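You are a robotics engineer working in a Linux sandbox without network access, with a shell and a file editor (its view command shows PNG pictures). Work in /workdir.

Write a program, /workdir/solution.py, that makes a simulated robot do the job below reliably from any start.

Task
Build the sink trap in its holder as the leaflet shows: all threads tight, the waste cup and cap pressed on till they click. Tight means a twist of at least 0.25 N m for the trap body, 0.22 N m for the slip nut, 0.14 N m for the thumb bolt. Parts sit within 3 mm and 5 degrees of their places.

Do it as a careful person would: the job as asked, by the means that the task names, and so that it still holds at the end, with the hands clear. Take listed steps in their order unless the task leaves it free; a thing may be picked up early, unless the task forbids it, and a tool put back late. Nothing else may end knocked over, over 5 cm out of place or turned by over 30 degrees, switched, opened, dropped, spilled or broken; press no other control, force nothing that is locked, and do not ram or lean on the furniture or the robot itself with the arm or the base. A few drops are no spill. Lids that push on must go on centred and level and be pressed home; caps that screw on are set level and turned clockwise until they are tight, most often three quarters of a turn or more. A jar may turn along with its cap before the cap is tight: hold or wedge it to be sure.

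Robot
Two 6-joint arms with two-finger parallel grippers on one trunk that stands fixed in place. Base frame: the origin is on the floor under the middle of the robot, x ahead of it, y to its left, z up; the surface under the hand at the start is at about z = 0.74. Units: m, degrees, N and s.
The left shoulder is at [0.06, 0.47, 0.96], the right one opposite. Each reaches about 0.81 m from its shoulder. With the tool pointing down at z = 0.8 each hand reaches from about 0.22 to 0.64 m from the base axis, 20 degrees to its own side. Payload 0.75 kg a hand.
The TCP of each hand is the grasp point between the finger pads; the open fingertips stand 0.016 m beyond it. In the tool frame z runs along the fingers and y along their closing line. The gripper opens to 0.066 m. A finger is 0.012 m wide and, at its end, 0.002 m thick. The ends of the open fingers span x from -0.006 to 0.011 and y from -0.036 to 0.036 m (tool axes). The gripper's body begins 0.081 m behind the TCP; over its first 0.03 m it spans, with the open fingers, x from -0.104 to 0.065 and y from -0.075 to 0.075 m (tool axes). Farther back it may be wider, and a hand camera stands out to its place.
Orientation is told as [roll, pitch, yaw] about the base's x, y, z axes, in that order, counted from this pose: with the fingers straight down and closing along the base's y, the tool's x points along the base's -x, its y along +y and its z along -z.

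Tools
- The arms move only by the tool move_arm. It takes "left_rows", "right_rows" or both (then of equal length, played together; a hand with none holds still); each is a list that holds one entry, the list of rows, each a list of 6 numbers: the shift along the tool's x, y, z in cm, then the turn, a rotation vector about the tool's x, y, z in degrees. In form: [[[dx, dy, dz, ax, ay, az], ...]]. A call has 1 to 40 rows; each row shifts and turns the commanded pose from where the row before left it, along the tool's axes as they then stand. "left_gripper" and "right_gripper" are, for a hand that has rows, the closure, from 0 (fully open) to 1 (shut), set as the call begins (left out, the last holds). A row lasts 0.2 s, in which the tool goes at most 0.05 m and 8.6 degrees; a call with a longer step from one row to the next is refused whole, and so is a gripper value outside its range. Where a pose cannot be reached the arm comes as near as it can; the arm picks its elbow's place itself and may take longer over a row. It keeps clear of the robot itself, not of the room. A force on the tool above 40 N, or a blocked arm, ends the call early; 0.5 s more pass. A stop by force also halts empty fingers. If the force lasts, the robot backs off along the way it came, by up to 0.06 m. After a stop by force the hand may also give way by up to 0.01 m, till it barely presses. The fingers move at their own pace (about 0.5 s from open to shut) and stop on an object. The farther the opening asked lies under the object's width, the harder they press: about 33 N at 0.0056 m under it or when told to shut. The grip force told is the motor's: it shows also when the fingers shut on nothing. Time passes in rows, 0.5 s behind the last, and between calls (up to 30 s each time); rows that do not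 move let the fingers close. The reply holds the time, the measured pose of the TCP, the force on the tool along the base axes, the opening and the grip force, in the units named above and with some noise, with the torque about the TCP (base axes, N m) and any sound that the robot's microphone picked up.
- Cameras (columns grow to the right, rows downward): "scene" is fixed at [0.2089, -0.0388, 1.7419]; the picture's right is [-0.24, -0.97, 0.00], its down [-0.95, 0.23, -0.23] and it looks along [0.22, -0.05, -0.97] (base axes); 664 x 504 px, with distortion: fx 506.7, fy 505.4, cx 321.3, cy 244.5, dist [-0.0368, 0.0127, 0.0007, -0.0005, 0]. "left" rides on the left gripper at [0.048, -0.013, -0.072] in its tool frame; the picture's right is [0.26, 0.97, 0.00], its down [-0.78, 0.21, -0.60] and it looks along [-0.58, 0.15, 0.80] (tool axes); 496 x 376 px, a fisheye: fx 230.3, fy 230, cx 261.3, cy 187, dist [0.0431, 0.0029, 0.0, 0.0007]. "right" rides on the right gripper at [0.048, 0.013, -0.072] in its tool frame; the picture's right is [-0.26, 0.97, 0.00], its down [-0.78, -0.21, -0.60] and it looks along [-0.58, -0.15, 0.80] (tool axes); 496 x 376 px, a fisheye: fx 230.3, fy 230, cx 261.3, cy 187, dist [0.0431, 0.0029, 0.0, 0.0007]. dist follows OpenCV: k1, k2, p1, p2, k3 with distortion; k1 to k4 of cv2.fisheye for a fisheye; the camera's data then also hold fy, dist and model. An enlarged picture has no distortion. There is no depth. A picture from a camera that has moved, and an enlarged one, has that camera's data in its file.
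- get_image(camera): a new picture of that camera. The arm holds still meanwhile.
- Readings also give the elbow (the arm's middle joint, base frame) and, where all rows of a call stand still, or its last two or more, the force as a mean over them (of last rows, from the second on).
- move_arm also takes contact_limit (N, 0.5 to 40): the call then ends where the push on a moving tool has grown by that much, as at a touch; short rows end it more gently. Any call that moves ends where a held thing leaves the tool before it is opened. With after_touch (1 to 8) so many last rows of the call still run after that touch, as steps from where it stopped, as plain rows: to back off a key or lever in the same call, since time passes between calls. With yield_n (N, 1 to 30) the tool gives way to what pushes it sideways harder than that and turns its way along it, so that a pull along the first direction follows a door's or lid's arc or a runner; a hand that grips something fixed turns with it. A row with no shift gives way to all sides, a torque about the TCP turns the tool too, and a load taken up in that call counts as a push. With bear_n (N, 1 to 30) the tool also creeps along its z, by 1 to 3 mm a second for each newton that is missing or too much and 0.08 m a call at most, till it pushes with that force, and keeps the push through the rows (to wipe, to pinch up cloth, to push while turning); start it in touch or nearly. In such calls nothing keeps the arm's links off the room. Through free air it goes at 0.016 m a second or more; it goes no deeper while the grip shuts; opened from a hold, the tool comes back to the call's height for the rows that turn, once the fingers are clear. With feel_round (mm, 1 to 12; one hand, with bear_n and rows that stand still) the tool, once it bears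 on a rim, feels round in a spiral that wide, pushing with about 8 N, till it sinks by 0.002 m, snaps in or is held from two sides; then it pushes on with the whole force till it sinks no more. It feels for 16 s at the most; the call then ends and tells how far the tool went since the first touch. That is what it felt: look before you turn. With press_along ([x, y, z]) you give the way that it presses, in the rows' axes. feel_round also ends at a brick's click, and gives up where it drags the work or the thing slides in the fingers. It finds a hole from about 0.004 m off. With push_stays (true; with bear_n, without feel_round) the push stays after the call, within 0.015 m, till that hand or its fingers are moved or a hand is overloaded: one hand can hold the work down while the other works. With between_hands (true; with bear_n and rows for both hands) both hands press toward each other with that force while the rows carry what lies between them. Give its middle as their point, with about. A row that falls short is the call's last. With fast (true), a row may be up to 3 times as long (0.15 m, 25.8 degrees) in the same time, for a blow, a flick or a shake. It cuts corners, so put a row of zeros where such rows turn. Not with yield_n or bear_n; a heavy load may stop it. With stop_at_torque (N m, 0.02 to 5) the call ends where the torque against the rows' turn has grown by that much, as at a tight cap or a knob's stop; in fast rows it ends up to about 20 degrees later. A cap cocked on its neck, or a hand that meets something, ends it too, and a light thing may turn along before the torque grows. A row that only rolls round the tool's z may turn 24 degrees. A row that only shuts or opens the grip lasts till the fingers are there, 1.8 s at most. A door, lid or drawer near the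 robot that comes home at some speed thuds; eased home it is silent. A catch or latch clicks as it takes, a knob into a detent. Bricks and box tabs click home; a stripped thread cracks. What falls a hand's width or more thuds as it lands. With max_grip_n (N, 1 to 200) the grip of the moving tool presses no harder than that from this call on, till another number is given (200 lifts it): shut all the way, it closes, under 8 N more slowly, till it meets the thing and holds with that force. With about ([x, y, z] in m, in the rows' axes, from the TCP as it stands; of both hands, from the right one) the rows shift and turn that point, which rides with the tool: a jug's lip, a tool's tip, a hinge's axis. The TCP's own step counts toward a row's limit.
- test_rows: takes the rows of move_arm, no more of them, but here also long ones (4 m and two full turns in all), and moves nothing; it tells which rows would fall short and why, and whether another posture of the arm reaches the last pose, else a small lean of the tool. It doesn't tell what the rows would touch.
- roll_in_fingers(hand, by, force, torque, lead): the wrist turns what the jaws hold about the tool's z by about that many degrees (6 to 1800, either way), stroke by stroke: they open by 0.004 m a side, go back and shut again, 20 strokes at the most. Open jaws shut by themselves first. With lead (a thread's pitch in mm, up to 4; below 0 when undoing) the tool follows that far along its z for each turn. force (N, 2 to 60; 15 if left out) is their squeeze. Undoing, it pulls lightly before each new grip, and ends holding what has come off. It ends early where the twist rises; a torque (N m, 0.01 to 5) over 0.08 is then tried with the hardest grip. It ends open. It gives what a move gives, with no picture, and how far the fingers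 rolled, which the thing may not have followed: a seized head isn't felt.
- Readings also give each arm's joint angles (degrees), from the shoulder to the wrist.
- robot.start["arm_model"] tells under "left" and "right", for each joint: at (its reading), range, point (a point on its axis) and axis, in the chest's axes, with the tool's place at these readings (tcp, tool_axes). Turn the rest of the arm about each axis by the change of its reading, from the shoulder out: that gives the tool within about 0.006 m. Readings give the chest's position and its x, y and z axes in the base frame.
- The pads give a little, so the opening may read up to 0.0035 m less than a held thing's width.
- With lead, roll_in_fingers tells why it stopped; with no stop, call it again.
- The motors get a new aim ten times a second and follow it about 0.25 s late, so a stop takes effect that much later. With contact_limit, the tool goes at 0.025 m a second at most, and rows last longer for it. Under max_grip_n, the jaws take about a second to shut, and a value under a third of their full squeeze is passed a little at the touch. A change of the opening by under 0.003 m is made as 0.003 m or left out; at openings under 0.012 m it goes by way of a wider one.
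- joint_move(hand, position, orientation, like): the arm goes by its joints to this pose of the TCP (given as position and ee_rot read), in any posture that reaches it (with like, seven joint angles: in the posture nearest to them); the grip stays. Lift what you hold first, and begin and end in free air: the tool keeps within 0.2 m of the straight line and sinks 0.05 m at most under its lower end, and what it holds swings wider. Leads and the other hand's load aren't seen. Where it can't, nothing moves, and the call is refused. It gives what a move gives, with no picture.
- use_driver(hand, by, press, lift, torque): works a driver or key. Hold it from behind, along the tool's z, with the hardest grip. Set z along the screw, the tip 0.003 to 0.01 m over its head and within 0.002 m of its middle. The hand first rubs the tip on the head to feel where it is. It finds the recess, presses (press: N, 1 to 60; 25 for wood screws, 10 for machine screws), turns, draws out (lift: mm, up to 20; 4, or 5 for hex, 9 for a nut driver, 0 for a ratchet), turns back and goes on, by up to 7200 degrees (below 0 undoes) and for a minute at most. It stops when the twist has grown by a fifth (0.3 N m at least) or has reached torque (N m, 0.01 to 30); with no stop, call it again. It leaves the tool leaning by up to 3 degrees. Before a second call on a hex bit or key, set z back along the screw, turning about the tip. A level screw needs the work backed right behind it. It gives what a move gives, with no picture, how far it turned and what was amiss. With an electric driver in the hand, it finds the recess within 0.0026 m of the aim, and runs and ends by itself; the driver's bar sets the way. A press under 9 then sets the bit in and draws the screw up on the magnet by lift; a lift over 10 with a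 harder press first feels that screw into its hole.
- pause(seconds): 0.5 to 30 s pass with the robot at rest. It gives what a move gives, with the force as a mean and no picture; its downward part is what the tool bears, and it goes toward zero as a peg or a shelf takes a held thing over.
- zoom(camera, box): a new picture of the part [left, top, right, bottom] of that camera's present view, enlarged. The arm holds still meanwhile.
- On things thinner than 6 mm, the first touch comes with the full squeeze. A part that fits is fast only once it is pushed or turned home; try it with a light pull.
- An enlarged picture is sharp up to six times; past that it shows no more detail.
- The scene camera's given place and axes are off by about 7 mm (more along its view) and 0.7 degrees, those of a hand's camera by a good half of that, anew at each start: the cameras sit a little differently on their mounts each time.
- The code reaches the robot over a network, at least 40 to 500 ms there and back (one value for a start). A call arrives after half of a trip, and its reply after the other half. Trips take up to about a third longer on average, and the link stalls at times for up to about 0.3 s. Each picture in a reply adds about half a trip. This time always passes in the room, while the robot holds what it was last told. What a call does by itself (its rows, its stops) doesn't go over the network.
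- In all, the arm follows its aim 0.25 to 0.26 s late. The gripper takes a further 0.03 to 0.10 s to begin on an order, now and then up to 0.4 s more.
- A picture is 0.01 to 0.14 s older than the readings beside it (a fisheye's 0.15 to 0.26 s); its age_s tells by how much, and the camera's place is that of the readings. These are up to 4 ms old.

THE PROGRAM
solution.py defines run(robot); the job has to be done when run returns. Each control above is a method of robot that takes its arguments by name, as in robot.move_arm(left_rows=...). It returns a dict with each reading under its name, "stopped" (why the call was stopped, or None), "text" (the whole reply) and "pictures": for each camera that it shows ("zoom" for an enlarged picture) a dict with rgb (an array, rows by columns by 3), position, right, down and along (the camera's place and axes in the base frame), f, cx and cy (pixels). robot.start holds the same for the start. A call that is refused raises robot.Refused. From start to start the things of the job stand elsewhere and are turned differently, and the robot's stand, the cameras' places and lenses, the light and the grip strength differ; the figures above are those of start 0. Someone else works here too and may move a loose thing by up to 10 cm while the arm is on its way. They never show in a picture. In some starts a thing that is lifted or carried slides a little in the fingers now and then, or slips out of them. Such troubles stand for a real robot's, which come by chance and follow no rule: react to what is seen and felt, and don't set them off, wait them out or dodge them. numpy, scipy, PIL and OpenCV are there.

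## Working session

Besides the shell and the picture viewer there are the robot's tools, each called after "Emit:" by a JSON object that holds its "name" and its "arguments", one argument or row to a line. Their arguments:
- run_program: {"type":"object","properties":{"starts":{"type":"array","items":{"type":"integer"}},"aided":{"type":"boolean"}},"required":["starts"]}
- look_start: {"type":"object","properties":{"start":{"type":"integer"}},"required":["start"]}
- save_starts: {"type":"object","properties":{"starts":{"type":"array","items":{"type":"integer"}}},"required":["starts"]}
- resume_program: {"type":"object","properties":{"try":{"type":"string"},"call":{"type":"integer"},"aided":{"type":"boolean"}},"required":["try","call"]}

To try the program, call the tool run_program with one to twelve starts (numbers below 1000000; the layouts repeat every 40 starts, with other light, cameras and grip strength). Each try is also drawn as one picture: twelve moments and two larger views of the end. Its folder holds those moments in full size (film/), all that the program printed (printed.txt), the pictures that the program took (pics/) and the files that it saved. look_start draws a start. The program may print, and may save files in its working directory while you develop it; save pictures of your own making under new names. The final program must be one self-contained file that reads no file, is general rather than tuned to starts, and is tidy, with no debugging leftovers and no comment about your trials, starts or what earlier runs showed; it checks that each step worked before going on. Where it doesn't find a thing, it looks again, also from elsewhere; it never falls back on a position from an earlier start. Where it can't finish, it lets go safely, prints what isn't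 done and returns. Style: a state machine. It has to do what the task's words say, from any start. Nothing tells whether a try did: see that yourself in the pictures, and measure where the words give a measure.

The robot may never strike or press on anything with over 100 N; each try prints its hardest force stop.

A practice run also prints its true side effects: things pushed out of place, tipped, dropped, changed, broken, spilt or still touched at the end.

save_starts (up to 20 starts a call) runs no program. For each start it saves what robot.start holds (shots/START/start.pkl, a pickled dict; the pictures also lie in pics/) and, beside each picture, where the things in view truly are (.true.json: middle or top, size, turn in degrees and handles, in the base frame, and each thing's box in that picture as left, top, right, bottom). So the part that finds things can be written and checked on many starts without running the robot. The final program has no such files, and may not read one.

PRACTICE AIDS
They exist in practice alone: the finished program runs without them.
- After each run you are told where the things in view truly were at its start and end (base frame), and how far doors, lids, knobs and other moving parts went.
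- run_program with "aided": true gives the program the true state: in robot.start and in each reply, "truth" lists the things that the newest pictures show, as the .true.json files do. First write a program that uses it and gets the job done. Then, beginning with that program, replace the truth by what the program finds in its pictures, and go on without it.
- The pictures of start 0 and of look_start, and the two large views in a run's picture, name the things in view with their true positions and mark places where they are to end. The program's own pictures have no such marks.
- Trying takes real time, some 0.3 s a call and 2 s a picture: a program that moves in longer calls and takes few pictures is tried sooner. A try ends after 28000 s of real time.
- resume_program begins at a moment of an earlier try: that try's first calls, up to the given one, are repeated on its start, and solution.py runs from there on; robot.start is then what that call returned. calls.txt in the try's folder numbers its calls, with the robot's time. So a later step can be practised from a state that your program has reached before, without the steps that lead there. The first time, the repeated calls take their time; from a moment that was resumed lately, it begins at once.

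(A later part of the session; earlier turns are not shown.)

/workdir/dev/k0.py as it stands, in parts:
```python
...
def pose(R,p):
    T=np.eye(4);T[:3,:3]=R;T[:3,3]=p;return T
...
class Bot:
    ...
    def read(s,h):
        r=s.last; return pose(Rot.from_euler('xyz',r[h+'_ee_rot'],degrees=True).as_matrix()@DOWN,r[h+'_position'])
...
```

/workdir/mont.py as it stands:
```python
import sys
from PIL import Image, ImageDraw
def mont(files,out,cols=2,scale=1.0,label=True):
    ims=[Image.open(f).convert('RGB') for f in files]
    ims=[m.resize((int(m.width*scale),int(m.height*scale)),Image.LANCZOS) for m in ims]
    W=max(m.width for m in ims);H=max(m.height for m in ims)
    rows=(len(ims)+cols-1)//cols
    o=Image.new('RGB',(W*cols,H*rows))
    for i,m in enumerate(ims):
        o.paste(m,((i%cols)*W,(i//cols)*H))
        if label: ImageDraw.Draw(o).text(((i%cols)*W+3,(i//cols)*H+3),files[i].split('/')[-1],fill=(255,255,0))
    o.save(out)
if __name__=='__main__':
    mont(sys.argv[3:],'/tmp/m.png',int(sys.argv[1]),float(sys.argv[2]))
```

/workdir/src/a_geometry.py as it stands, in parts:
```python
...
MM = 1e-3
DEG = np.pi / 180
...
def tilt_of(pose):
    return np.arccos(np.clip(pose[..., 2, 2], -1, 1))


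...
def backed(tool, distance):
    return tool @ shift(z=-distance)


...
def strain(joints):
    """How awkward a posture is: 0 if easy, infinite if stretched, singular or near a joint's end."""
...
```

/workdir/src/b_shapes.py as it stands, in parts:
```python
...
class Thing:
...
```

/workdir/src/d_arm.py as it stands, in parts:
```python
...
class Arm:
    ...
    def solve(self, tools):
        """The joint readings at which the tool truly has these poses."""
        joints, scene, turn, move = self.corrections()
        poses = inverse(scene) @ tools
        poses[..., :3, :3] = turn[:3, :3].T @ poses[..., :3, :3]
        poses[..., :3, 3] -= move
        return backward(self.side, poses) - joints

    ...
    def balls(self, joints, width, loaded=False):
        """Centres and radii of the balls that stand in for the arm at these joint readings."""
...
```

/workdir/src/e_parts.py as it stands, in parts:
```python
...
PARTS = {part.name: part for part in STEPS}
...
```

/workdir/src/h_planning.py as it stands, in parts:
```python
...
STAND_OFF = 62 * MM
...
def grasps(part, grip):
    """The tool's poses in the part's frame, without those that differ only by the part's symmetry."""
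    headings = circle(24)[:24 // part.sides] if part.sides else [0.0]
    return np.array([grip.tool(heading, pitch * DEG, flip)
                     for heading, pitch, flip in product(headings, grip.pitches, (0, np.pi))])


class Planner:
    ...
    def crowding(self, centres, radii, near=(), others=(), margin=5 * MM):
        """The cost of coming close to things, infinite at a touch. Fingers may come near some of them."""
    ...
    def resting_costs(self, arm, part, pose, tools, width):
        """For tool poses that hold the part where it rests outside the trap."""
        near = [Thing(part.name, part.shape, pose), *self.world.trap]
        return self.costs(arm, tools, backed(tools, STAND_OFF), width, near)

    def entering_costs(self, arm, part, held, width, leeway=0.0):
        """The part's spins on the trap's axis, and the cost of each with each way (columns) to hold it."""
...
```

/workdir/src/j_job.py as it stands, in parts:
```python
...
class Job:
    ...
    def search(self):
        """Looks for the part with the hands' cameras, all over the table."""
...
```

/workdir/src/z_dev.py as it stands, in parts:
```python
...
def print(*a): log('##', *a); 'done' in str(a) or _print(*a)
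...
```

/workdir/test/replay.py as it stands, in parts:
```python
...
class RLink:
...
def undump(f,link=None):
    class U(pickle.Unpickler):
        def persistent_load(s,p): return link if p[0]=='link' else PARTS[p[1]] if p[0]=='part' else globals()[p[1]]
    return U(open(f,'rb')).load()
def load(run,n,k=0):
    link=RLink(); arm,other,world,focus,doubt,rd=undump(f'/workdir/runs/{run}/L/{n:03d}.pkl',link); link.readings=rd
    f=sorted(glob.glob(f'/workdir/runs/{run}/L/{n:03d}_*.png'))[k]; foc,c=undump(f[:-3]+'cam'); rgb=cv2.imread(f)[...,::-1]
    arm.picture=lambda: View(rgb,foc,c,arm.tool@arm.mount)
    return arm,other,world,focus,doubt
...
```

View /tmp/m.png

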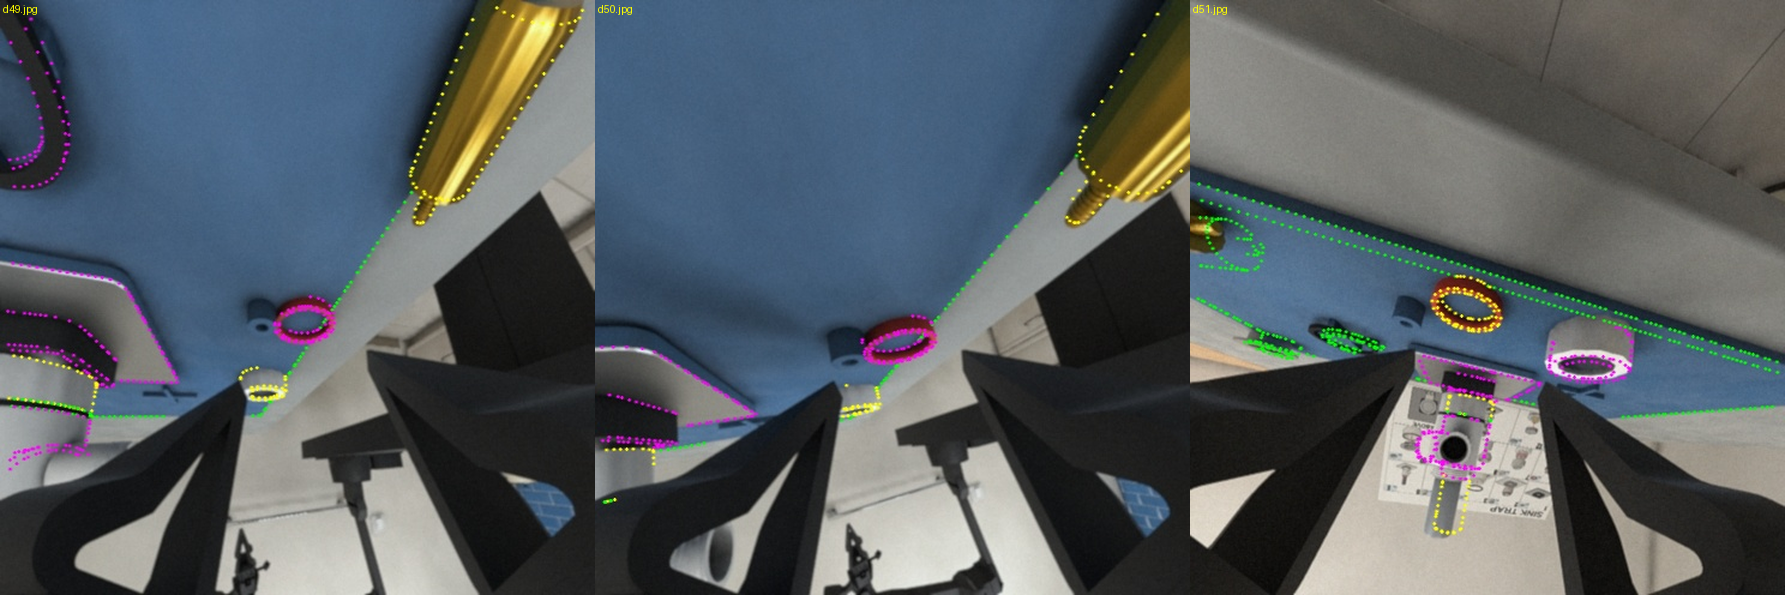

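```bash
cd /workdir; sed -n 207,262p runs/034_start2/out.txt | grep -av "glide\|squeeze" | cut -c1-150; echo; grep -a -B30 -A8 "trap body: it is not seen" runs/034_start0/out.txt | grep -av "glide\|squeeze" | cut -c1-150
```

```text
screw [trap body] call 195 t371.1 real 1011 cpu 98
    travel#196 l 1 to[  9.  -9. 106.  -2.  73.  10.] off[-0.4  0.  -0.4  0.4 -0.2 -0.4]
  sweep right 44 0 start 85 span 80 cost 5.6
    travel#197 r 1 to[ 29.  44.  57.  44.  57. -70.] off[ 0.  -0.4  0.3 -0.5 -0.4  0.1]
  look33 r q0.78 st0.75 d1.0° [-0.9  4.6 -0.1] top err[-0.7 -1.3  0.8] tilt 0/0 0.3s
  look34 r q0.78 st0.74 d0.1° [-0.4 -0.2 -0.6] top err[-0.6 -1.2  0.7] tilt 0/0 0.2s
  look35 r q0.78 st0.73 d0.1° [ 0.5  0.   0.2] focus0.76 [ 0.3  0.4 -0.9] 9° err[-13.    5.5  -0.3] tilt 0/0 0.5s
   stroke#223 t419.0 turned 535 Mz 8 14 16 15 7 4 0 8 8 9 12 13 14 truth 48.0 0.843
   stroke#228 t431.0 turned 615 Mz 13 truth -29.0 0.843
  look36 r q0.60 st0.45 d0.1° [ 0.   0.1  0.3] focus0.51 [-0.2 -0.8 -1.2] 13° err[16.1  1.1 -0.5] tilt 0/0 0.9s
   stroke#236 t446.8 turned 695 Mz 14 truth -108.0 0.842
   stroke#242 t460.3 turned 775 Mz 15 truth 174.0 0.842
  look37 r q0.75 st0.74 d0.1° [-0.1 -0.2 -0.4] focus0.67 [ 1.   0.1 -0.9] 2° err[-13.1  -7.1  -0.4] tilt 0/0 0.3s
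   stroke#248 t472.7 turned 855 Mz 14 truth 96.0 0.841
   stroke#255 t487.7 turned 935 Mz 14 truth 21.0 0.841
  look38 r q0.67 st0.61 d0.0° [ 0.2  0.2  0.3] focus0.62 [-0.7 -1.2 -1.2] 4° err[ 7.7 10.2 -0.7] tilt 0/0 0.8s
   stroke#263 t503.9 turned 1015 Mz 11 truth -54.0 0.84
   stroke#275 t521.4 turned 1055 Mz 16 12 14 12 34 49 truth -88.0 0.84
inspect [trap body] call 277 t525.5 real 1421 cpu 102
  look39 r q0.70 st0.70 d0.2° [ 0.1 -0.1  0.3] focus0.58 [-2.5 -2.4 -0. ] 8° err[  2.3 -11.3   0.6] tilt 1/0 0.9s
  sits True [-2.  -1.6 58.4] level 58.2 tilt 1.1
tick_off [trap body] call 278 t525.5 real 1425 cpu 103
## trap body: done
plan [dip tube] call 278 t525.5 real 1425 cpu 103

   stroke#176 t389.6 turned 395 Mz 12 truth -118.0 0.845
   stroke#181 t404.1 turned 515 Mz 11 truth 122.0 0.844
  look34 r q0.74 st0.73 d0.0° [-0.2 -0.2 -0.3] focus0.70 [-0.6  1.  -0.6] 2° err[ 0.6 -0.7 -0.3] tilt 0/0 0.3s
   stroke#187 t419.0 turned 635 Mz 14 truth 4.0 0.843
   stroke#191 t431.7 turned 755 Mz 16 truth -114.0 0.842
  look35 r q0.73 st0.72 d0.1° [ 0.2  0.3  0.3] focus0.67 [ 1.1  0.1 -0.8] 8° err[ 0.9 -0.1 -0.5] tilt 0/0 0.3s
   stroke#197 t446.4 turned 875 Mz 14 truth 126.0 0.841
   stroke#201 t459.3 turned 995 Mz 11 truth 6.0 0.841
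  look36 r q0.76 st0.83 d0.1° [-0.1 -0.1 -0. ] focus0.71 [-0.3 -0.5  1.6] 1° err[ 0.6 -0.6  1.1] tilt 1/0 0.4s
   stroke#221 t484.1 turned 1102 Mz 13 12 5 10 5 5 5 2 3 1 4 7 8 14 37 61 truth -96.0 0.84
inspect [trap body] call 223 t488.1 real 1297 cpu 108
  look37 r q0.78 st0.83 d0.2° [-0.7  0.1 -0.6] focus0.71 [-0.9  1.2  3.1] 4° err[-1.5  1.5  2.8] tilt 2/0 0.4s
  sits False [-0.6  0.1 61.1] level 58.0 tilt 1.3
    travel#225 r 1 to[ 47.  24.  91. -29.  41.  46.] off[-0.   0.   0.4 -0.  -0.3 -0.3]
  look38 r q0.79 st0.84 d0.1° [ 0.4 -0.1  0.3] focus0.70 [-1.7 -0.5  2.7] 5° err[-2.4  0.3  2.4] tilt 1/0 0.4s
  sits False [-2.1 -0.6 60.7] level 58.0 tilt 1.1
    travel#227 r 1 to[ 54.  36.  70. -37.  66.  80.] off[-0.1 -0.2  0.6 -0.1 -0.4  0.3]
  look39 r q0.75 st0.80 d0.1° [-0.4 -0.1 -1.1] focus0.67 [-3.3  2.   2.2] 3° err[-3.1  3.   2.1] tilt 0/0 0.3s
  sits False [-3.4  1.6 60.2] level 58.0 tilt 0.5
## trap body: it is not seen to sit right
recover [trap body] call 228 t495.1 real 1312 cpu 109
survey [trap body] call 228 t495.1 real 1312 cpu 109
    travel#229 r 1 to[ -9.  -9. 106.   2.  73. -10.] off[-0.  -0.1 -0.4  0.2  0.2 -0.1]
    trap body MISSING
    dip tube err[ 0.1  0.6  0.6] tilt 0/0
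    red washer err[ 0.1  0.6  2.8] tilt 8/0
    slip nut err[ 0.   0.6  0.1] tilt 0/0
    waste cup err[ 0.2  0.3  0.8] tilt 1/0
```

```bash
cd /workdir; for s in 0 3 4 5 9 15 26 33; do echo == $s; awk '/^screw \[thumb/{f=1} /^tick_off \[thumb/{f=0} f' runs/034_start$s/out.txt | grep -a "stroke" | tail -3 | cut -c1-260; done; grep -a -B42 "does not go in" runs/034_start9/out.txt | cut -c1-130 | grep -a "load\|glide" | tail -30
```

```text
== 0
   stroke#700 t1416.6 turned 1635 Mz 15 truth 56.0 0.959
   stroke#720 t1441.3 turned 1735 Mz 9@49 10@42 13@36 10@29 9@23 8@16 7@9 7@2 4@-4 -2@-11 9@-17 13@-24 13@-30 18@-37 19@-44 truth -44.0 0.959
   stroke#734 t1460.2 turned 1802 Mz 20@-50 13@-57 30@-63 22@-69 29@-76 29@-82 30@-88 17@-92 13@-93 17@-93 truth -93.0 0.958
== 3
   stroke#739 t1517.8 turned 1778 Mz 17@-104 18@-110 21@-117 31@-122 25@-127 26@-130 16@-131 15@-131 12@-131 22@-132 truth -132.0 0.959
   stroke#752 t1535.9 turned 1848 Mz 19@-132 27@-132 31@-132 22@-133 20@-133 24@-133 18@-133 12@-134 19@-134 25@-134 truth -134.0 0.959
   stroke#761 t1549.1 turned 1883 Mz 28@-134 19@-135 32@-135 27@-135 18@-135 truth -135.0 0.959
== 4
   stroke#903 t1751.3 turned 1785 Mz 15@-63 17@-70 18@-77 19@-84 10@-91 11@-97 20@-103 21@-103 22@-103 30@-106 truth -106.0 0.958
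   stroke#916 t1769.4 turned 1855 Mz 28@-108 25@-113 19@-113 16@-114 20@-114 11@-115 13@-115 23@-115 23@-115 17@-116 truth -116.0 0.958
   stroke#928 t1786.9 turned 1897 Mz 10@-116 29@-116 25@-117 12@-117 18@-117 18@-117 truth -117.0 0.958
== 5
   stroke#723 t1532.8 turned 1788 Mz 18@84 11@78 13@71 13@64 14@58 14@51 6@45 8@38 15@32 16@26 25@19 24@14 truth 14.0 0.958
   stroke#739 t1555.1 turned 1868 Mz 27@12 30@8 25@7 14@7 22@7 23@5 16@5 13@4 18@4 22@4 23@4 19@3 truth 3.0 0.958
   stroke#755 t1579.0 turned 1935 Mz 21@3 28@3 26@2 21@2 20@2 23@2 19@0 13@0 18@0 23@0 truth 0.0 0.958
== 9
   stroke#862 t1731.0 turned 1735 Mz 14@-3 17@-10 12@-16 12@-23 9@-30 14@-36 8@-42 13@-48 7@-54 7@-61 13@-67 13@-71 20@-78 20@-83 26@-89 truth -90.0 0.959
   stroke#880 t1756.4 turned 1835 Mz 28@-90 30@-91 33@-95 25@-98 11@-99 21@-99 23@-99 21@-99 10@-100 18@-100 22@-103 13@-103 18@-103 32@-104 28@-104 truth -104.0 0.959
   stroke#889 t1772.1 turned 1848 Mz 26@-105 26@-105 truth -105.0 0.959
== 15
   stroke#714 t1611.6 turned 1685 Mz 11 truth -36.0 0.959
   stroke#734 t1642.8 turned 1795 Mz 10@-43 16@-49 14@-56 12@-63 15@-70 14@-76 8@-83 12@-90 10@-96 10@-103 11@-110 18@-116 22@-122 23@-128 24@-134 30@-140 truth -140.0 0.958
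   stroke#740 t1654.4 turned 1809 Mz 41@-145 42@-148 truth -148.0 0.958
== 26
   stroke#769 t1374.5 turned 1635 Mz 13 truth -7.0 0.959
   stroke#787 t1396.0 turned 1715 Mz 15@-13 11@-20 13@-26 6@-33 9@-40 -4@-47 1@-53 7@-60 12@-67 15@-73 17@-80 21@-87 truth -87.0 0.959
   stroke#800 t1412.7 turned 1775 Mz 18@-93 16@-100 17@-106 14@-112 14@-118 22@-124 18@-129 26@-135 32@-141 truth -141.0 0.959
== 33
   stroke#762 t1414.2 turned 1715 Mz 14@-83 20@-89 12@-95 9@-102 5@-109 2@-116 10@-122 13@-129 15@-135 17@-142 15@-148 17@-155 truth -155.0 0.959
   stroke#779 t1435.6 turned 1795 Mz 19@-161 19@-168 13@-175 12@179 16@172 11@166 14@159 25@153 27@148 32@142 35@137 33@137 truth 137.0 0.959
   stroke#785 t1445.0 turned 1802 Mz 34@137 truth 137.0 0.959
    glide#660 z237.2 [-1.4  0.2 -2.3] 0.3° F[-0.8 -0.4 -1.6]
    glide#661 z241.8 [ 0.1 -0.1  2.3] 0.5° F[ 1.1  0.4 -0.4]
    glide#662 z241.2 [-0.2  0.4  1.6] 0.5° F[ 1.1  1.9  0.9]
   load126 q0.82 w18.6 [-0.1  0.9 -0. ] [ 0.5  0.1 -0.2] err[-5.5 -1.   2.6] tilt 1/1
    glide#664 z241.2 [ 0.4  0.4  1.2] 0.3° F[ 0.2  0.4 -0.3]
    glide#665 z239.7 [-0.3  0.1 -0.3] 0.3° F[ 0.1  0.  -1.9]
    glide#666 z237.8 [ 1.   1.9  6.8] 0.9° F[ 0.7 -0.1  0.1]
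    glide#667 z236.2 [ 0.9  0.6  5.2] 0.8° F[ 0.   0.3  3.4]
    glide#668 z235.5 [ 0.5  0.3  4.5] 0.6° F[-1.3 -1.   2.5]
    glide#669 z247.7 [-0.9  0.3 -0.2] 0.5° F[ 0.5  0.3 -0.6]
   load127 q0.78 w18.6 [-0.  -7.9 -0.2] [-4.8 -0.3  4.9] err[-4.9 -1.1  1.8] tilt 8/14
    glide#671 z245.7 [-0.7 -0.1 -1.6] 0.4° F[-0.2 -1.5 -3. ]
   load128 q0.81 w18.6 [ 0.2 -6.2 -0.1] [-2.2 -0.2  3.5] err[-2.5 -0.3  2.3] tilt 6/6
    glide#673 z248.2 [-2.   1.6 -0.5] 0.7° F[-2.7 -1.6 -1.6]
    glide#674 z247.5 [-1.7  0.6 -1.2] 0.5° F[-0.8 -2.8 -2.6]
    glide#675 z248.7 [-0.1 -0.3 -0. ] 0.4° F[-0.6  0.  -2. ]
   load129 q0.80 w18.6 [ 0.1 -0.8  0.3] [-0.4 -0.2  2. ] err[-1.5  0.6  1.1] tilt 1/1
    glide#677 z249.4 [-1.5  1.9 -0.7] 0.8° F[-1.9 -2.  -2.6]
    glide#678 z252.1 [ 0.5  1.2  2. ] 0.4° F[ 2.   2.1  0.4]
    glide#679 z249.2 [-0.8  0.6 -0.8] 0.5° F[-0.9  0.6 -1.5]
    glide#680 z241.6 [-1.   1.2 -0.4] 0.4° F[-3.1 -1.8 -2.9]
    glide#681 z242.5 [ 0.8  0.7  0.5] 0.4° F[ 0.7  1.3 -0.4]
    glide#682 z242.5 [ 0.6  0.6  0.5] 0.4° F[ 1.7  1.8 -0.4]
   load130 q0.78 w18.6 [-0.1 -0.1  0.1] [-0.1 -0.   0.2] err[-0.9  0.5  1.6] tilt 0/1
    glide#684 z242.1 [-0.7  1.  -0.1] 0.3° F[-0.8 -1.2 -1.3]
    glide#685 z241.9 [-0.8  0.7 -0.4] 0.2° F[ 0.7  1.  -1. ]
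    glide#686 z242.3 [-0.5  0.5  0.1] 0.4° F[-1.6 -1.7 -1.4]
    glide#687 z237.8 [ 0.3  1.9  4.6] 0.9° F[ 1.3  0.5  2.6]
    glide#688 z237.5 [ 0.3  1.4  4.2] 0.8° F[-0.6  1.3  3.3]
    glide#689 z237.4 [-0.2  1.6  4.1] 0.7° F[-0.6  0.2  2.4]
```

```bash
cd /workdir; cat > test/twists.py <<'E'
import sys,re,glob,numpy as np
run,part=sys.argv[1:3]
for d in sorted(glob.glob(f'/workdir/runs/{run}_start*')):
    L=open(d+'/out.txt',errors='ignore').read().split('\n'); on=False; out=[]
    for l in L:
        if l.startswith('screw ['): on=part in l; dry=None; 
        elif re.match(r'[a-z_]+ \[',l): on=False
        if not on: continue
        if 'sweep' in l: n=int(float(re.search(r'span (\d+)',l)[1])/7-1e-9)+1; out.append('|| '+l.split('sweep')[1][:9])
        if 'stroke#' in l:
            m=re.search(r'turned (\d+) Mz (.*) truth (\S+)',l); v=[x.split('@') for x in m[2].split()]
            if dry is None:
                k=len(v)-1 if len(v)-1 in(n,n+1) else n; dry=[int(x[0]) for x in v[:k]]; v=v[k:]
            if len(v)==1 and not (out and '@' in out[-1]): out.append(str(int(v[0][0])-dry[-1])); continue
            out.append('['+' '.join(str(int(x[0])-f) for x,f in zip(v,dry))+f']@{m[3][:-2]}/{m[1]}')
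    print(d[-7:],' '.join(out))
E
for p in body nut bolt; do echo $p; python3 test/twists.py 034 $p; done
```

```text
body
_start0 ||  right 28 0 0 3 2 5 7 5 2 [8 11 0 9 2 2 2 6 3 -1 3 2 2 7 28 54]@-96/1102
start14 ||  right 28 -1 1 1 5 1 1 2 2 [1 3 1 3 3 5 1 5 5 7 -3 10 4 17 48]@-88/1095
start15 ||  right 28 0 4 0 5 5 11 4 5 [3 3 6 1 0 3 1 0 7 11 7 12 37 57]@-90/1088
start19 ||  right 28 10 6 10 7 4 8 5 3 [10 10 1 2 1 4 -1 7 -1 0 1 4 5 19 27 46]@-96/1102
_start2 ||  left 44  6 7 3 -2 4 1 ||  right 44 1 0 1 2 1 1 -2 [8 -2 -2 -3 27 45]@-88/1055
start26 ||  left 44  3 3 2 3 2 2 8 6 3 6 1 [-2 2 2 1 4 9 4 17 37]@-88/1087
_start3 ||  right 28 4 3 -1 -2 -1 3 2 4 0 [6 -1 -5 6 17 27 38]@-87/1073
start31 
start33 ||  left 44  6 7 8 5 3 5 6 2 5 5 1 [2 5 5 11 -2 3 1 6 4 4 2 16 52]@-89/1115
_start4 ||  left 44  9 8 5 11 7 10 8 5 7 5 5 [11 -2 2 -3 6 3 5 7 6 20 37 27 53]@-88/1115
_start5 ||  right 36 4 5 5 3 2 4 4 5 5 1 4 [2 -1 -2 5 3 8 22 17 49]@171/1080
_start9 ||  right 28 1 8 3 3 2 5 5 7 [1 4 0 2 6 4 7 1 2 6 14 4 4 17 32 38]@-92/1102
nut
_start0 ||  right 28 1 3 2 3 4 5 7 4 [2 3 1 6 6 4 5 3 2 0 2 4 8 20 46]@-110/1095
start14 ||  right 28 1 0 5 7 2 2 3 1 [14 3 3 7 5 5 10 4 5 10 5 6 14 31 46]@-22/1095
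start15 ||  right 28 4 0 -2 1 0 3 3 -3 [10 4 5 1 5 3 5 1 5 6 -1 7 4 17 45]@71/1095
start19 ||  right 28 5 5 5 2 4 4 4 8 [10 1 1 7 -1 4 7 1 5 5 0 7 8 21 38]@103/1095
_start2 ||  right 44 4 6 3 7 1 6 3 4 2 4 [3 7 4 6 5 0 -4 -1 9 29 50]@-67/1108
start26 ||  left 44  5 3 7 6 4 1 6 9 5 7 8 [2 5 2 3 6 7 4 8 20 36]@-107/1094
_start3 ||  right 36 3 2 0 2 -3 1 1 0 3 [4 0 3 6 4 1 5 4 11 30 27 56]@127/1108
start31 
start33 ||  right 36 11 8 9 10 7 9 10 11 9 9 10 [0 1 4 2 4 -2 5 11 12 37]@114/1094
_start4 ||  right 36 2 -3 -1 1 -4 -1 -2 1 2 2 [1 6 7 3 -6 4 10 25 44]@-109/1095
_start5 ||  right 36 4 2 6 3 4 7 5 4 6 7 [1 5 7 4 4 1 2 10 22 37]@-95/1102
_start9 ||  right 28 5 2 3 4 1 3 1 4 [9 2 8 5 -3 6 8 4 2 8 4 4 2 16 29 53]@-174/1102
bolt
_start0 ||  right 44 5 3 3 4 1 4 6 5 4 10 [-1 0 0 1 1 0 1 3 5 4 4 1 4 3 5]@-167/1135 [-2]@95/1235 [0]@-5/1335 [-2]@-104/1435 [-3]@156/1535 [1]@56/1635 [-5 -4 1 0 0 -2 0 5 6 -2 6 4 2 10 10]@-44/1735 [6 -1 18 12 20 19 23 15 15 17]@-93/1802
start14 
start15 ||  right 44 4 3 7 -1 3 3 5 8 4 2 4 4 1 2 2 [-7 1 1 2 4 5 -4 4 5 9 9 11 14 14 15 21]@-140/1795 [24 27]@-148/1809
start19 
_start2 
start26 ||  left 52  4 7 4 6 4 6 3 4 2 5 1 1 3 4 3 1 7 3 1 0 [4 3 5 2 6 -3 -4 -3 8 5 4 8]@-87/1715 [7 8 9 10 11 23 13 16 28]@-141/1775
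_start3 ||  right 36 0 -2 0 -1 -2 -2 5 1 3 1 -3 -1 -1 0 3 0 -2 -2 -1 -2 3 -2 2 2 [6 9 11 20 17 20 14 12 9 16]@-132/1778 [8 18 21 11 12 18 16 9 16 19]@-134/1848 [17 10 22 16 10]@-135/1883
start31 
start33 ||  left 52  4 5 3 7 4 1 7 4 6 3 6 6 4 5 3 2 2 6 2 1 [-3 3 1 1 4 -2 6 5 6 8 0 3]@-155/1715 [2 2 2 4 15 7 10 17 18 23 20 19]@137/1795 [17]@137/1802
_start4 ||  right 44 0 0 -1 -2 -1 -1 1 1 -5 2 -2 1 -2 1 -1 -1 -1 3 -6 -1 -3 -4 -1 [0 5 -2 4 3 4 -1 2 -4 -1]@-56/1715 [5 12 10 13 7 14 17 16 10 18]@-106/1785 [18 20 11 10 17 14 10 18 11 5]@-116/1855 [0 24 17 6 15 21]@-117/1897
_start5 ||  right 44 0 2 2 6 4 2 2 0 3 1 1 2 1 -1 3 -3 4 5 5 -1 2 [3 -3 -1 1 4 10 0 4 14 12 17 16]@14/1788 [12 16 11 2 12 19 10 9 17 18 15 11]@3/1868 [6 14 12 9 10 19 13 9 17 19]@0/1935
_start9 ||  right 44 4 5 3 4 8 6 8 5 4 3 6 5 5 3 5 2 [2 6 0 0 -3 3 -2 5 2 10 9 6 12 12 19]@-90/1735 [16 19 21 13 -1 10 13 13 5 21 18 6 10 24 21]@-104/1835 [14 15]@-105/1848
```

```bash
cd /workdir; cat test/plans.py; cat test/common.py; python3 mont.py 3 1.2 runs/034_start2/L/d46.jpg runs/034_start2/L/d47.jpg runs/034_start0/L/d38.jpg
```

```text
exec(open('/workdir/test/common.py').read())
class FakeRobot:
    start=pickle.load(open('/workdir/shots/0/start.pkl','rb'))
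class FakeArm(Arm):
    q=None
    joints=property(lambda s: Arm.joints.fget(s) if s.q is None else s.q)
def truth_world(s):
    T=TRUTH[s]; w=World(); c=T['trap holder']['centre']; w.board.pose=shift(c[0],c[1],BOARD_TOP); w.holder.pose=w.board.pose.copy()
    lf=T.get('sink trap leaflet'); w.leaflet.pose=w.board.pose@LEAFLET_PLACE
    if lf: w.leaflet.pose=shift(*lf['centre'][:2],.741)@rz((lf['yaw']+90)*DEG)@shift(-.0965)@ry(-63*DEG)
    rng=np.random.default_rng(s)
    for p in STEPS:
        if 'ring' in p.name: w.loose[p.name]=Thing(p.name,p.shape,w.board.pose@shift(-.045,.125 if 'lower' in p.name else -.125,.0075)); continue
        t=T[p.name]; ti=t['tilt']*DEG; m=np.array(t['centre'])
        if ti>1: R=rz(rng.uniform(0,7))@ry(ti)@rz(rng.choice([1,-1])*np.pi/2)
        elif ti>.05:
            l=m-w.board.pose[:3,3]; d=[abs(l[0]+.175),abs(l[1]+.265),abs(l[0]-.105),abs(l[1]-.265)]; R=rz(np.pi+np.argmin(d)*np.pi/2)@ry(ti)
        else: R=rz((t['yaw']-90)*DEG)
        w.loose[p.name]=Thing(p.name,p.shape,w.rested(p,shift(*m)@R@shift(-.0147*(p.sides==1),0,-p.height/2)))
    return w
if __name__=='__main__':
  for s in map(int,sys.argv[1:]):
    w=truth_world(s); link=Link(FakeRobot); arms=[FakeArm(link,h) for h in SHOULDERS]; P=Planner(w,arms); out=[]; t0=time.process_time()
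    for a in arms: a.q=parking(a,np.array([.2,0,1.7]))[0]; a.has_bearings=True
    for p in STEPS:
        txt=''; a=arms[0]; rest=a.q
        try:
            for n in range(3):
                k=P.pick(p,0,n); a=k.arm; held=inverse(k.pose)@k.tool; txt+=f'{a.side[0].upper()}{round((np.pi-tilt_of(held))/DEG)}'+('f' if held[2,0]>0 else '')
                if k.rest is None: break
                w.loose[p.name].pose=k.rest; txt+='>'+('lie' if tilt_of(k.rest)>1 else 'up')+'>'
            txt+=f':{k.cost:.1f}'; rest=a.q; r=P.route(a,a.solve(backed(k.tool,STAND_OFF))); txt+='v'*(len(r)-1)
            a.q=a.solve(raised(k.tool,.04)); a.load=Thing(p.name,p.shape,inverse(held)); del w.loose[p.name]
            sp,c=P.entering_costs(a,p,held[None],k.grip.width*MM); r=P.route(a,a.solve(w.axis()@shift(z=(p.mouth+30)*MM)@rz(sp[c.argmin()])@held)); txt+='w'*(len(r)-1)
            if p.sides==1 and c.argmin(): txt+='(off)'
            a.q=rest; a.load=None
        except Setback as e: txt+=f' !!{e}'; w.loose.pop(p.name,0); a.q=rest; a.load=None
        w.put_in_trap(p,p.seat*MM,np.pi)
        try:
            if p.steadied: sw,h,held=P.steadying(p); txt+=f' H{round((np.pi-tilt_of(held))/DEG)}'+('f' if held[2,0]>0 else '')
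            elif p.turns: sw=min((P.sweep(a,p) for a in arms),key=lambda x:x.cost)
            if p.turns: txt+=f' [{sw.arm.side[0].upper()}{sw.pitch/DEG:.0f}{"f"*(sw.flip>0)} {sw.span/DEG:.0f} {sw.cost:.1f}]'
        except Setback as e: txt+=f' !!{e}'
        out.append(p.name.split()[-1][:3]+' '+txt)
    print(s,(w.board.pose[:2,3]*100).round().astype(int),f'{time.process_time()-t0:.0f}s','|'.join(out),flush=True)
import sys,time,pickle,glob,os
os.environ['OMP_NUM_THREADS']='1'
mods=sorted(f for f in glob.glob('/workdir/src/[a-y]_*.py') if 'collect' not in f)
for f in mods: exec(compile(open(f).read(),f,'exec'))
cv2.setNumThreads(1)
np.set_printoptions(precision=2,suppress=True,linewidth=200)
TRUTH=pickle.load(open('/workdir/T.pkl','rb'))
def draw(view,things,blockers=(),im=None):
    im=view.rgb.copy() if im is None else im
    P,_,o=outline(view,list(things),list(blockers),4)
    for u,i in zip(view.pixels(P),o): cv2.circle(im,tuple(int(round(x*16)) for x in u),12,[(0,255,0),(255,0,255),(255,255,0)][i%3],-1,cv2.LINE_AA,4)
    return im
```

View /tmp/m.png

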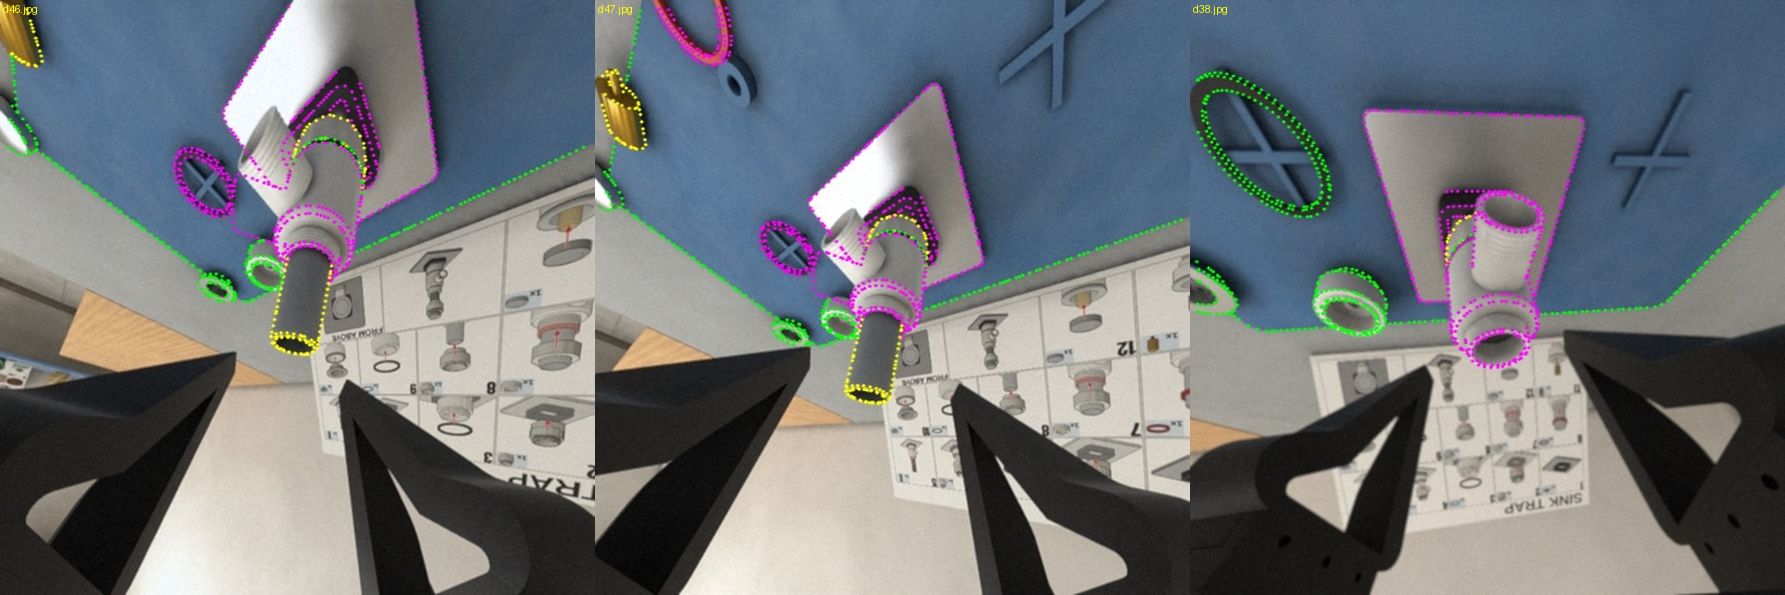

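```bash
cd /workdir; cat test/sub.py; ls runs/034_start31/L | grep job | head -5; grep -a "trap body" runs/034_start31/out.txt | head -4; cat > test/p31.py <<'E'
exec(open('/workdir/test/replay.py').read())
f=sorted(glob.glob('/workdir/runs/034_start31/L/job*.pkl'),key=lambda f:int(f.split('job')[1][:-4]))[-2]
link=RLink(); job,*rest=undump(f,link); print(f,rest)
link.readings=load('034_start31',int(sorted(glob.glob('/workdir/runs/034_start31/L/0??.pkl'))[-1][-7:-4]))[0].link.readings
w=job.world; P=job.planner; part=PARTS['trap body']; pose=w.loose[part.name].pose
print(pose, w.board.pose[:3,3], {k:v.pose[:3,3] for k,v in w.loose.items()})
for arm in job.hands.arms:
  for grip in part.grips:
    tools=pose@grasps(part,grip); j=arm.solve(tools); s=strain(j); pitch=(np.pi-tilt_of(tools))/DEG
    ok=np.flatnonzero(np.isfinite(j).all(1)&(pitch<80))
    c=P.resting_costs(arm,part,pose,tools,grip.opening)
    cr=P.crowding(*arm.balls(j[ok],grip.opening),[Thing(part.name,part.shape,pose)])
    sb=strain(arm.solve(backed(tools,STAND_OFF)))
    print(arm.side,grip.height,len(ok))
    for k,x in zip(ok,cr):
        if np.isfinite(x): print('  ',k,round(pitch[k]),(j[k]/DEG).round(),s[k].round(1),sb[k].round(1),x.round(1),c[k].round(1))
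E
python3 test/p31.py | head -70
```

```text
def sub(path, old, new):
    path='/workdir/src/'+path if '/' not in path else path
    s=open(path).read()
    assert s.count(old)==1, (path, old[:70], s.count(old))
    open(path,'w').write(s.replace(old,new))
def between(path, a, b, new):
    path='/workdir/src/'+path
    s=open(path).read(); i=s.index(a); j=s.index(b,i+1) if b else len(s)
    open(path,'w').write(s[:i]+new+s[j:])
A,B,C,D,E,F,G,H,I,J,Z='a_geometry.py b_shapes.py c_vision.py d_arm.py e_parts.py f_seeing.py g_looking.py h_planning.py i_hands.py j_job.py z_dev.py'.split()
job101.pkl
job107.pkl
job113.pkl
job119.pkl
job125.pkl
    trap body err[-0.3 -0.1 -1.8] tilt 79/79
plan [trap body] call 74 t153.0 real 440 cpu 69
take [trap body] call 74 t153.0 real 450 cpu 76
plan [trap body] call 80 t177.3 real 485 cpu 78
/workdir/runs/034_start31/L/job131.pkl [131, 18, 18, array([ 0.55, -0.12,  0.75]), 'recover']
[[ 0.99 -0.02  0.15  0.58]
 [ 0.15  0.14 -0.98  0.19]
 [-0.    0.99  0.14  0.77]
 [ 0.    0.    0.    1.  ]] [ 0.55 -0.12  0.75] {'red washer': array([0.5 , 0.11, 0.75]), 'thumb bolt': array([ 0.51, -0.36,  0.76]), 'slip nut': array([ 0.4 , -0.14,  0.75]), 'waste cup': array([ 0.61, -0.24,  0.75]), 'trap body': array([0.58, 0.19, 0.77]), 'dip tube': array([0.4 , 0.12, 0.75]), 'waste strainer': array([ 0.6 , -0.36,  0.75]), 'waste cap': array([ 0.44, -0.25,  0.75]), 'upper sealing ring': array([ 0.51, -0.24,  0.76])}
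left 64.2 14
   334 32 [-43.  68.  34.  31.  75.  24.] inf 3.5 0.0 inf
   335 32 [ -43.   65.   39.   32.   72. -157.] 3.1 2.7 0.0 4.5
   348 47 [-47.  76.  23.  46.  83.  13.] inf inf 0.0 inf
   349 47 [ -47.   72.   32.   47.   79. -171.] inf inf 0.0 inf
   350 45 [-46.  64.  48.  48.  66.   4.] 0.9 0.4 0.0 1.4
   351 45 [ -46.   62.   52.   49.   65. -178.] inf inf 0.0 inf
left 5 94
   232 51 [-12.  75.  30. -51.  89.  70.] inf inf 0.0 inf
   233 51 [ -12.   73.   34.  -51.   88. -108.] inf inf 0.0 inf
   234 60 [-10.  70.  46. -62.  81.  82.] inf inf 0.0 inf
   242 24 [-20.  68.  33. -24.  85.  65.] inf inf 0.0 inf
   243 24 [ -20.   66.   36.  -25.   83. -113.] inf inf 0.0 inf
   244 34 [-17.  61.  48. -36.  73.  75.] 0.9 1.2 0.0 1.5
   245 34 [ -16.   61.   50.  -37.   73. -103.] 0.7 0.9 0.0 1.1
   246 44 [-14.  59.  58. -50.  68.  87.] 0.1 0.0 0.0 0.3
   247 44 [-13.  59.  59. -50.  67. -92.] 0.0 0.0 0.0 0.3
   248 56 [-11.  60.  65. -65.  66. 100.] 0.0 0.0 0.0 0.8
   252 2 [-29.  63.  38.   0.  80.  54.] 3.0 4.8 0.0 6.8
   253 2 [ -28.   62.   41.    0.   78. -126.] 2.2 3.6 0.0 5.4
   254 8 [-26.  57.  52.  -9.  67.  59.] 0.5 0.6 0.0 1.7
   255 8 [ -25.   56.   54.   -9.   66. -120.] 0.3 0.4 0.0 1.4
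   256 18 [-23.  52.  62. -20.  57.  69.] 0.0 0.0 0.0 0.3
   257 18 [ -22.   52.   63.  -20.   56. -110.] 0.0 0.0 0.0 0.3
   258 30 [-19.  50.  70. -37.  50.  84.] 0.0 0.0 0.0 0.0
   259 30 [-18.  50.  71. -37.  50. -94.] 0.0 0.0 0.0 0.0
   260 42 [-15.  50.  76. -56.  49. 103.] 0.0 0.0 0.0 0.1
   261 42 [-15.  51.  76. -56.  49. -76.] 0.0 0.0 0.0 0.1
   262 54 [-12.  53.  79. -73.  53. 119.] 0.0 0.0 0.0 0.7
   266 15 [-32.  52.  62.  12.  57.  42.] 0.0 0.0 0.0 0.5
   267 15 [ -32.   51.   64.   12.   56. -138.] 0.0 0.0 0.0 0.5
   268 17 [-29.  47.  71.   3.  44.  50.] 0.0 0.0 0.0 0.4
   269 17 [ -29.   47.   73.    3.   43. -130.] 0.0 0.0 0.0 0.4
   270 23 [-26.  45.  79. -12.  34.  65.] 0.0 0.0 0.0 0.1
   271 23 [ -25.   44.   80.  -13.   33. -114.] 0.0 0.0 0.0 0.1
   272 33 [-22.  43.  85. -42.  28.  95.] 0.2 0.0 0.0 0.2
   273 33 [-21.  44.  86. -43.  28. -83.] 0.2 0.0 0.0 0.2
   274 44 [-18.  45.  89. -72.  32. 126.] 0.0 0.0 0.0 0.2
   275 44 [-17.  45.  89. -72.  32. -52.] 0.0 0.0 0.0 0.2
   276 56 [-14.  48.  90. -89.  42. 145.] 0.1 0.2 0.0 1.0
   280 29 [-36.  48.  75.  33.  42.  19.] 0.0 0.0 0.0 0.0
   281 29 [ -36.   47.   77.   34.   41. -161.] 0.6 0.6 0.0 0.9
   282 31 [-33.  43.  84.  30.  28.  23.] 0.2 0.0 0.0 0.2
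   283 31 [ -33.   43.   86.   30.   27. -158.] 0.8 0.5 0.0 1.0
   284 35 [-30.  41.  91.  17.  14.  36.] inf inf 0.0 inf
   285 35 [ -29.   41.   92.   17.   13. -143.] inf inf 0.0 inf
   286 42 [-25.  41.  96. -81.   8. 137.] inf inf 0.0 inf
   287 42 [-25.  41.  97. -86.   8. -37.] inf inf 0.0 inf
   288 51 [ -21.   43.   99. -112.   23.  172.] inf inf 0.0 inf
   289 51 [ -20.   43.   99. -112.   24.   -7.] 0.9 0.5 0.0 1.7
   290 60 [ -16.   47.   98. -114.   39.  178.] inf inf 0.0 inf
   294 44 [-40.  47.  84.  63.  39. -14.] 0.0 0.0 0.0 inf
   295 44 [-40.  47.  85.  64.  38. 165.] inf inf 0.0 inf
   296 45 [-38.  44.  92.  78.  26. -27.] 0.3 0.1 0.0 inf
   297 45 [-37.  43.  94.  80.  26. 151.] 0.7 0.4 0.0 2.5
   298 48 [-34.  42.  99. 111.  17. -58.] inf 2.0 0.0 inf
   299 48 [-33.  41. 100. 115.  17. 119.] inf 2.1 0.0 inf
   300 53 [ -29.   42.  104.  173.   18. -114.] inf inf 0.0 inf
   301 53 [-28.  42. 104. 175.  19.  64.] inf inf 0.0 inf
right 64.2 4
right 5 0
```

```bash
cd /workdir; awk '/^plan \[trap body/{f=1} f' runs/034_start31/out.txt | head -14 | cut -c1-150; cat >> test/p31.py <<'E'
print('----')
hands=list(product(job.hands.arms,part.grips))
for arm,grip in hands:
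    c=P.entering_costs(arm,part,grasps(part,grip),grip.width*MM)[1]; print(arm.side,grip.height,np.isfinite(c.min(0)).sum(),c.min(),c[0].min())
rests=P.rests(part); print(len(rests),np.unique(np.array(rests)[::20,:3,3].round(2),axis=0))
E
python3 test/p31.py | sed -n '/----/,$p'
```

```text
plan [trap body] call 74 t153.0 real 440 cpu 69
  pick left 68 cost 16.8 at [ 576.8  194.4  767.9] tilt 79 rest [ 373.2  242.2  740. ] 0
take [trap body] call 74 t153.0 real 450 cpu 76
    travel#75 r 1 to[ -9.  -9. 106.   2.  73. -10.] off[ 0.1 -0.4 -0.  -0.  -0.1 -0. ]
    travel#76 l 1 to[-48.  52.  57.  39.  65.  12.] off[ 0.1  0.1 -0.5 -0.3  0.3  0.3]
  look17 l q0.83 st0.86 d0.7° [ 1.5  1.1  1.2] focus0.76 [-1.5 -0.3  2.2] 4° err[-0.3  0.2 -1.8] tilt 82/79 0.6s
    glide#78 z55.6 [ 0.2 -0.   2.4] 0.2° F[-4.8  5.6  0. ]
  look18 l q0.83 st0.90 d0.1° [-0.1 -0.4 -0.3] focus0.76 [-0.3  0.  -0.7] 10° err[ 0.1  0.9  0. ] tilt 82/79 0.5s
    glide#80 z73.1 [-1.2  1.4 -8.6] 0.8° F[ 1.2 -1.8 -1.2]
plan [trap body] call 80 t177.3 real 485 cpu 78
## trap body: no hand can take it from where it lies
recover [trap body] call 80 t177.3 real 491 cpu 84
    glide#82 z115.4 [-0.9  0.  -9.5] 0.9° F[ 1.2 -0.3 -1.7]
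survey [trap body] call 82 t187.0 real 500 cpu 84
----
left 64.2 0 inf inf
left 5 0 inf inf
right 64.2 384 0.028816110349032323 0.028816110349032323
right 5 0 inf inf
80 [[ 0.37  0.24  0.74]
 [ 0.44 -0.48  0.74]
 [ 0.52  0.24  0.74]
 [ 0.62 -0.48  0.74]]
```

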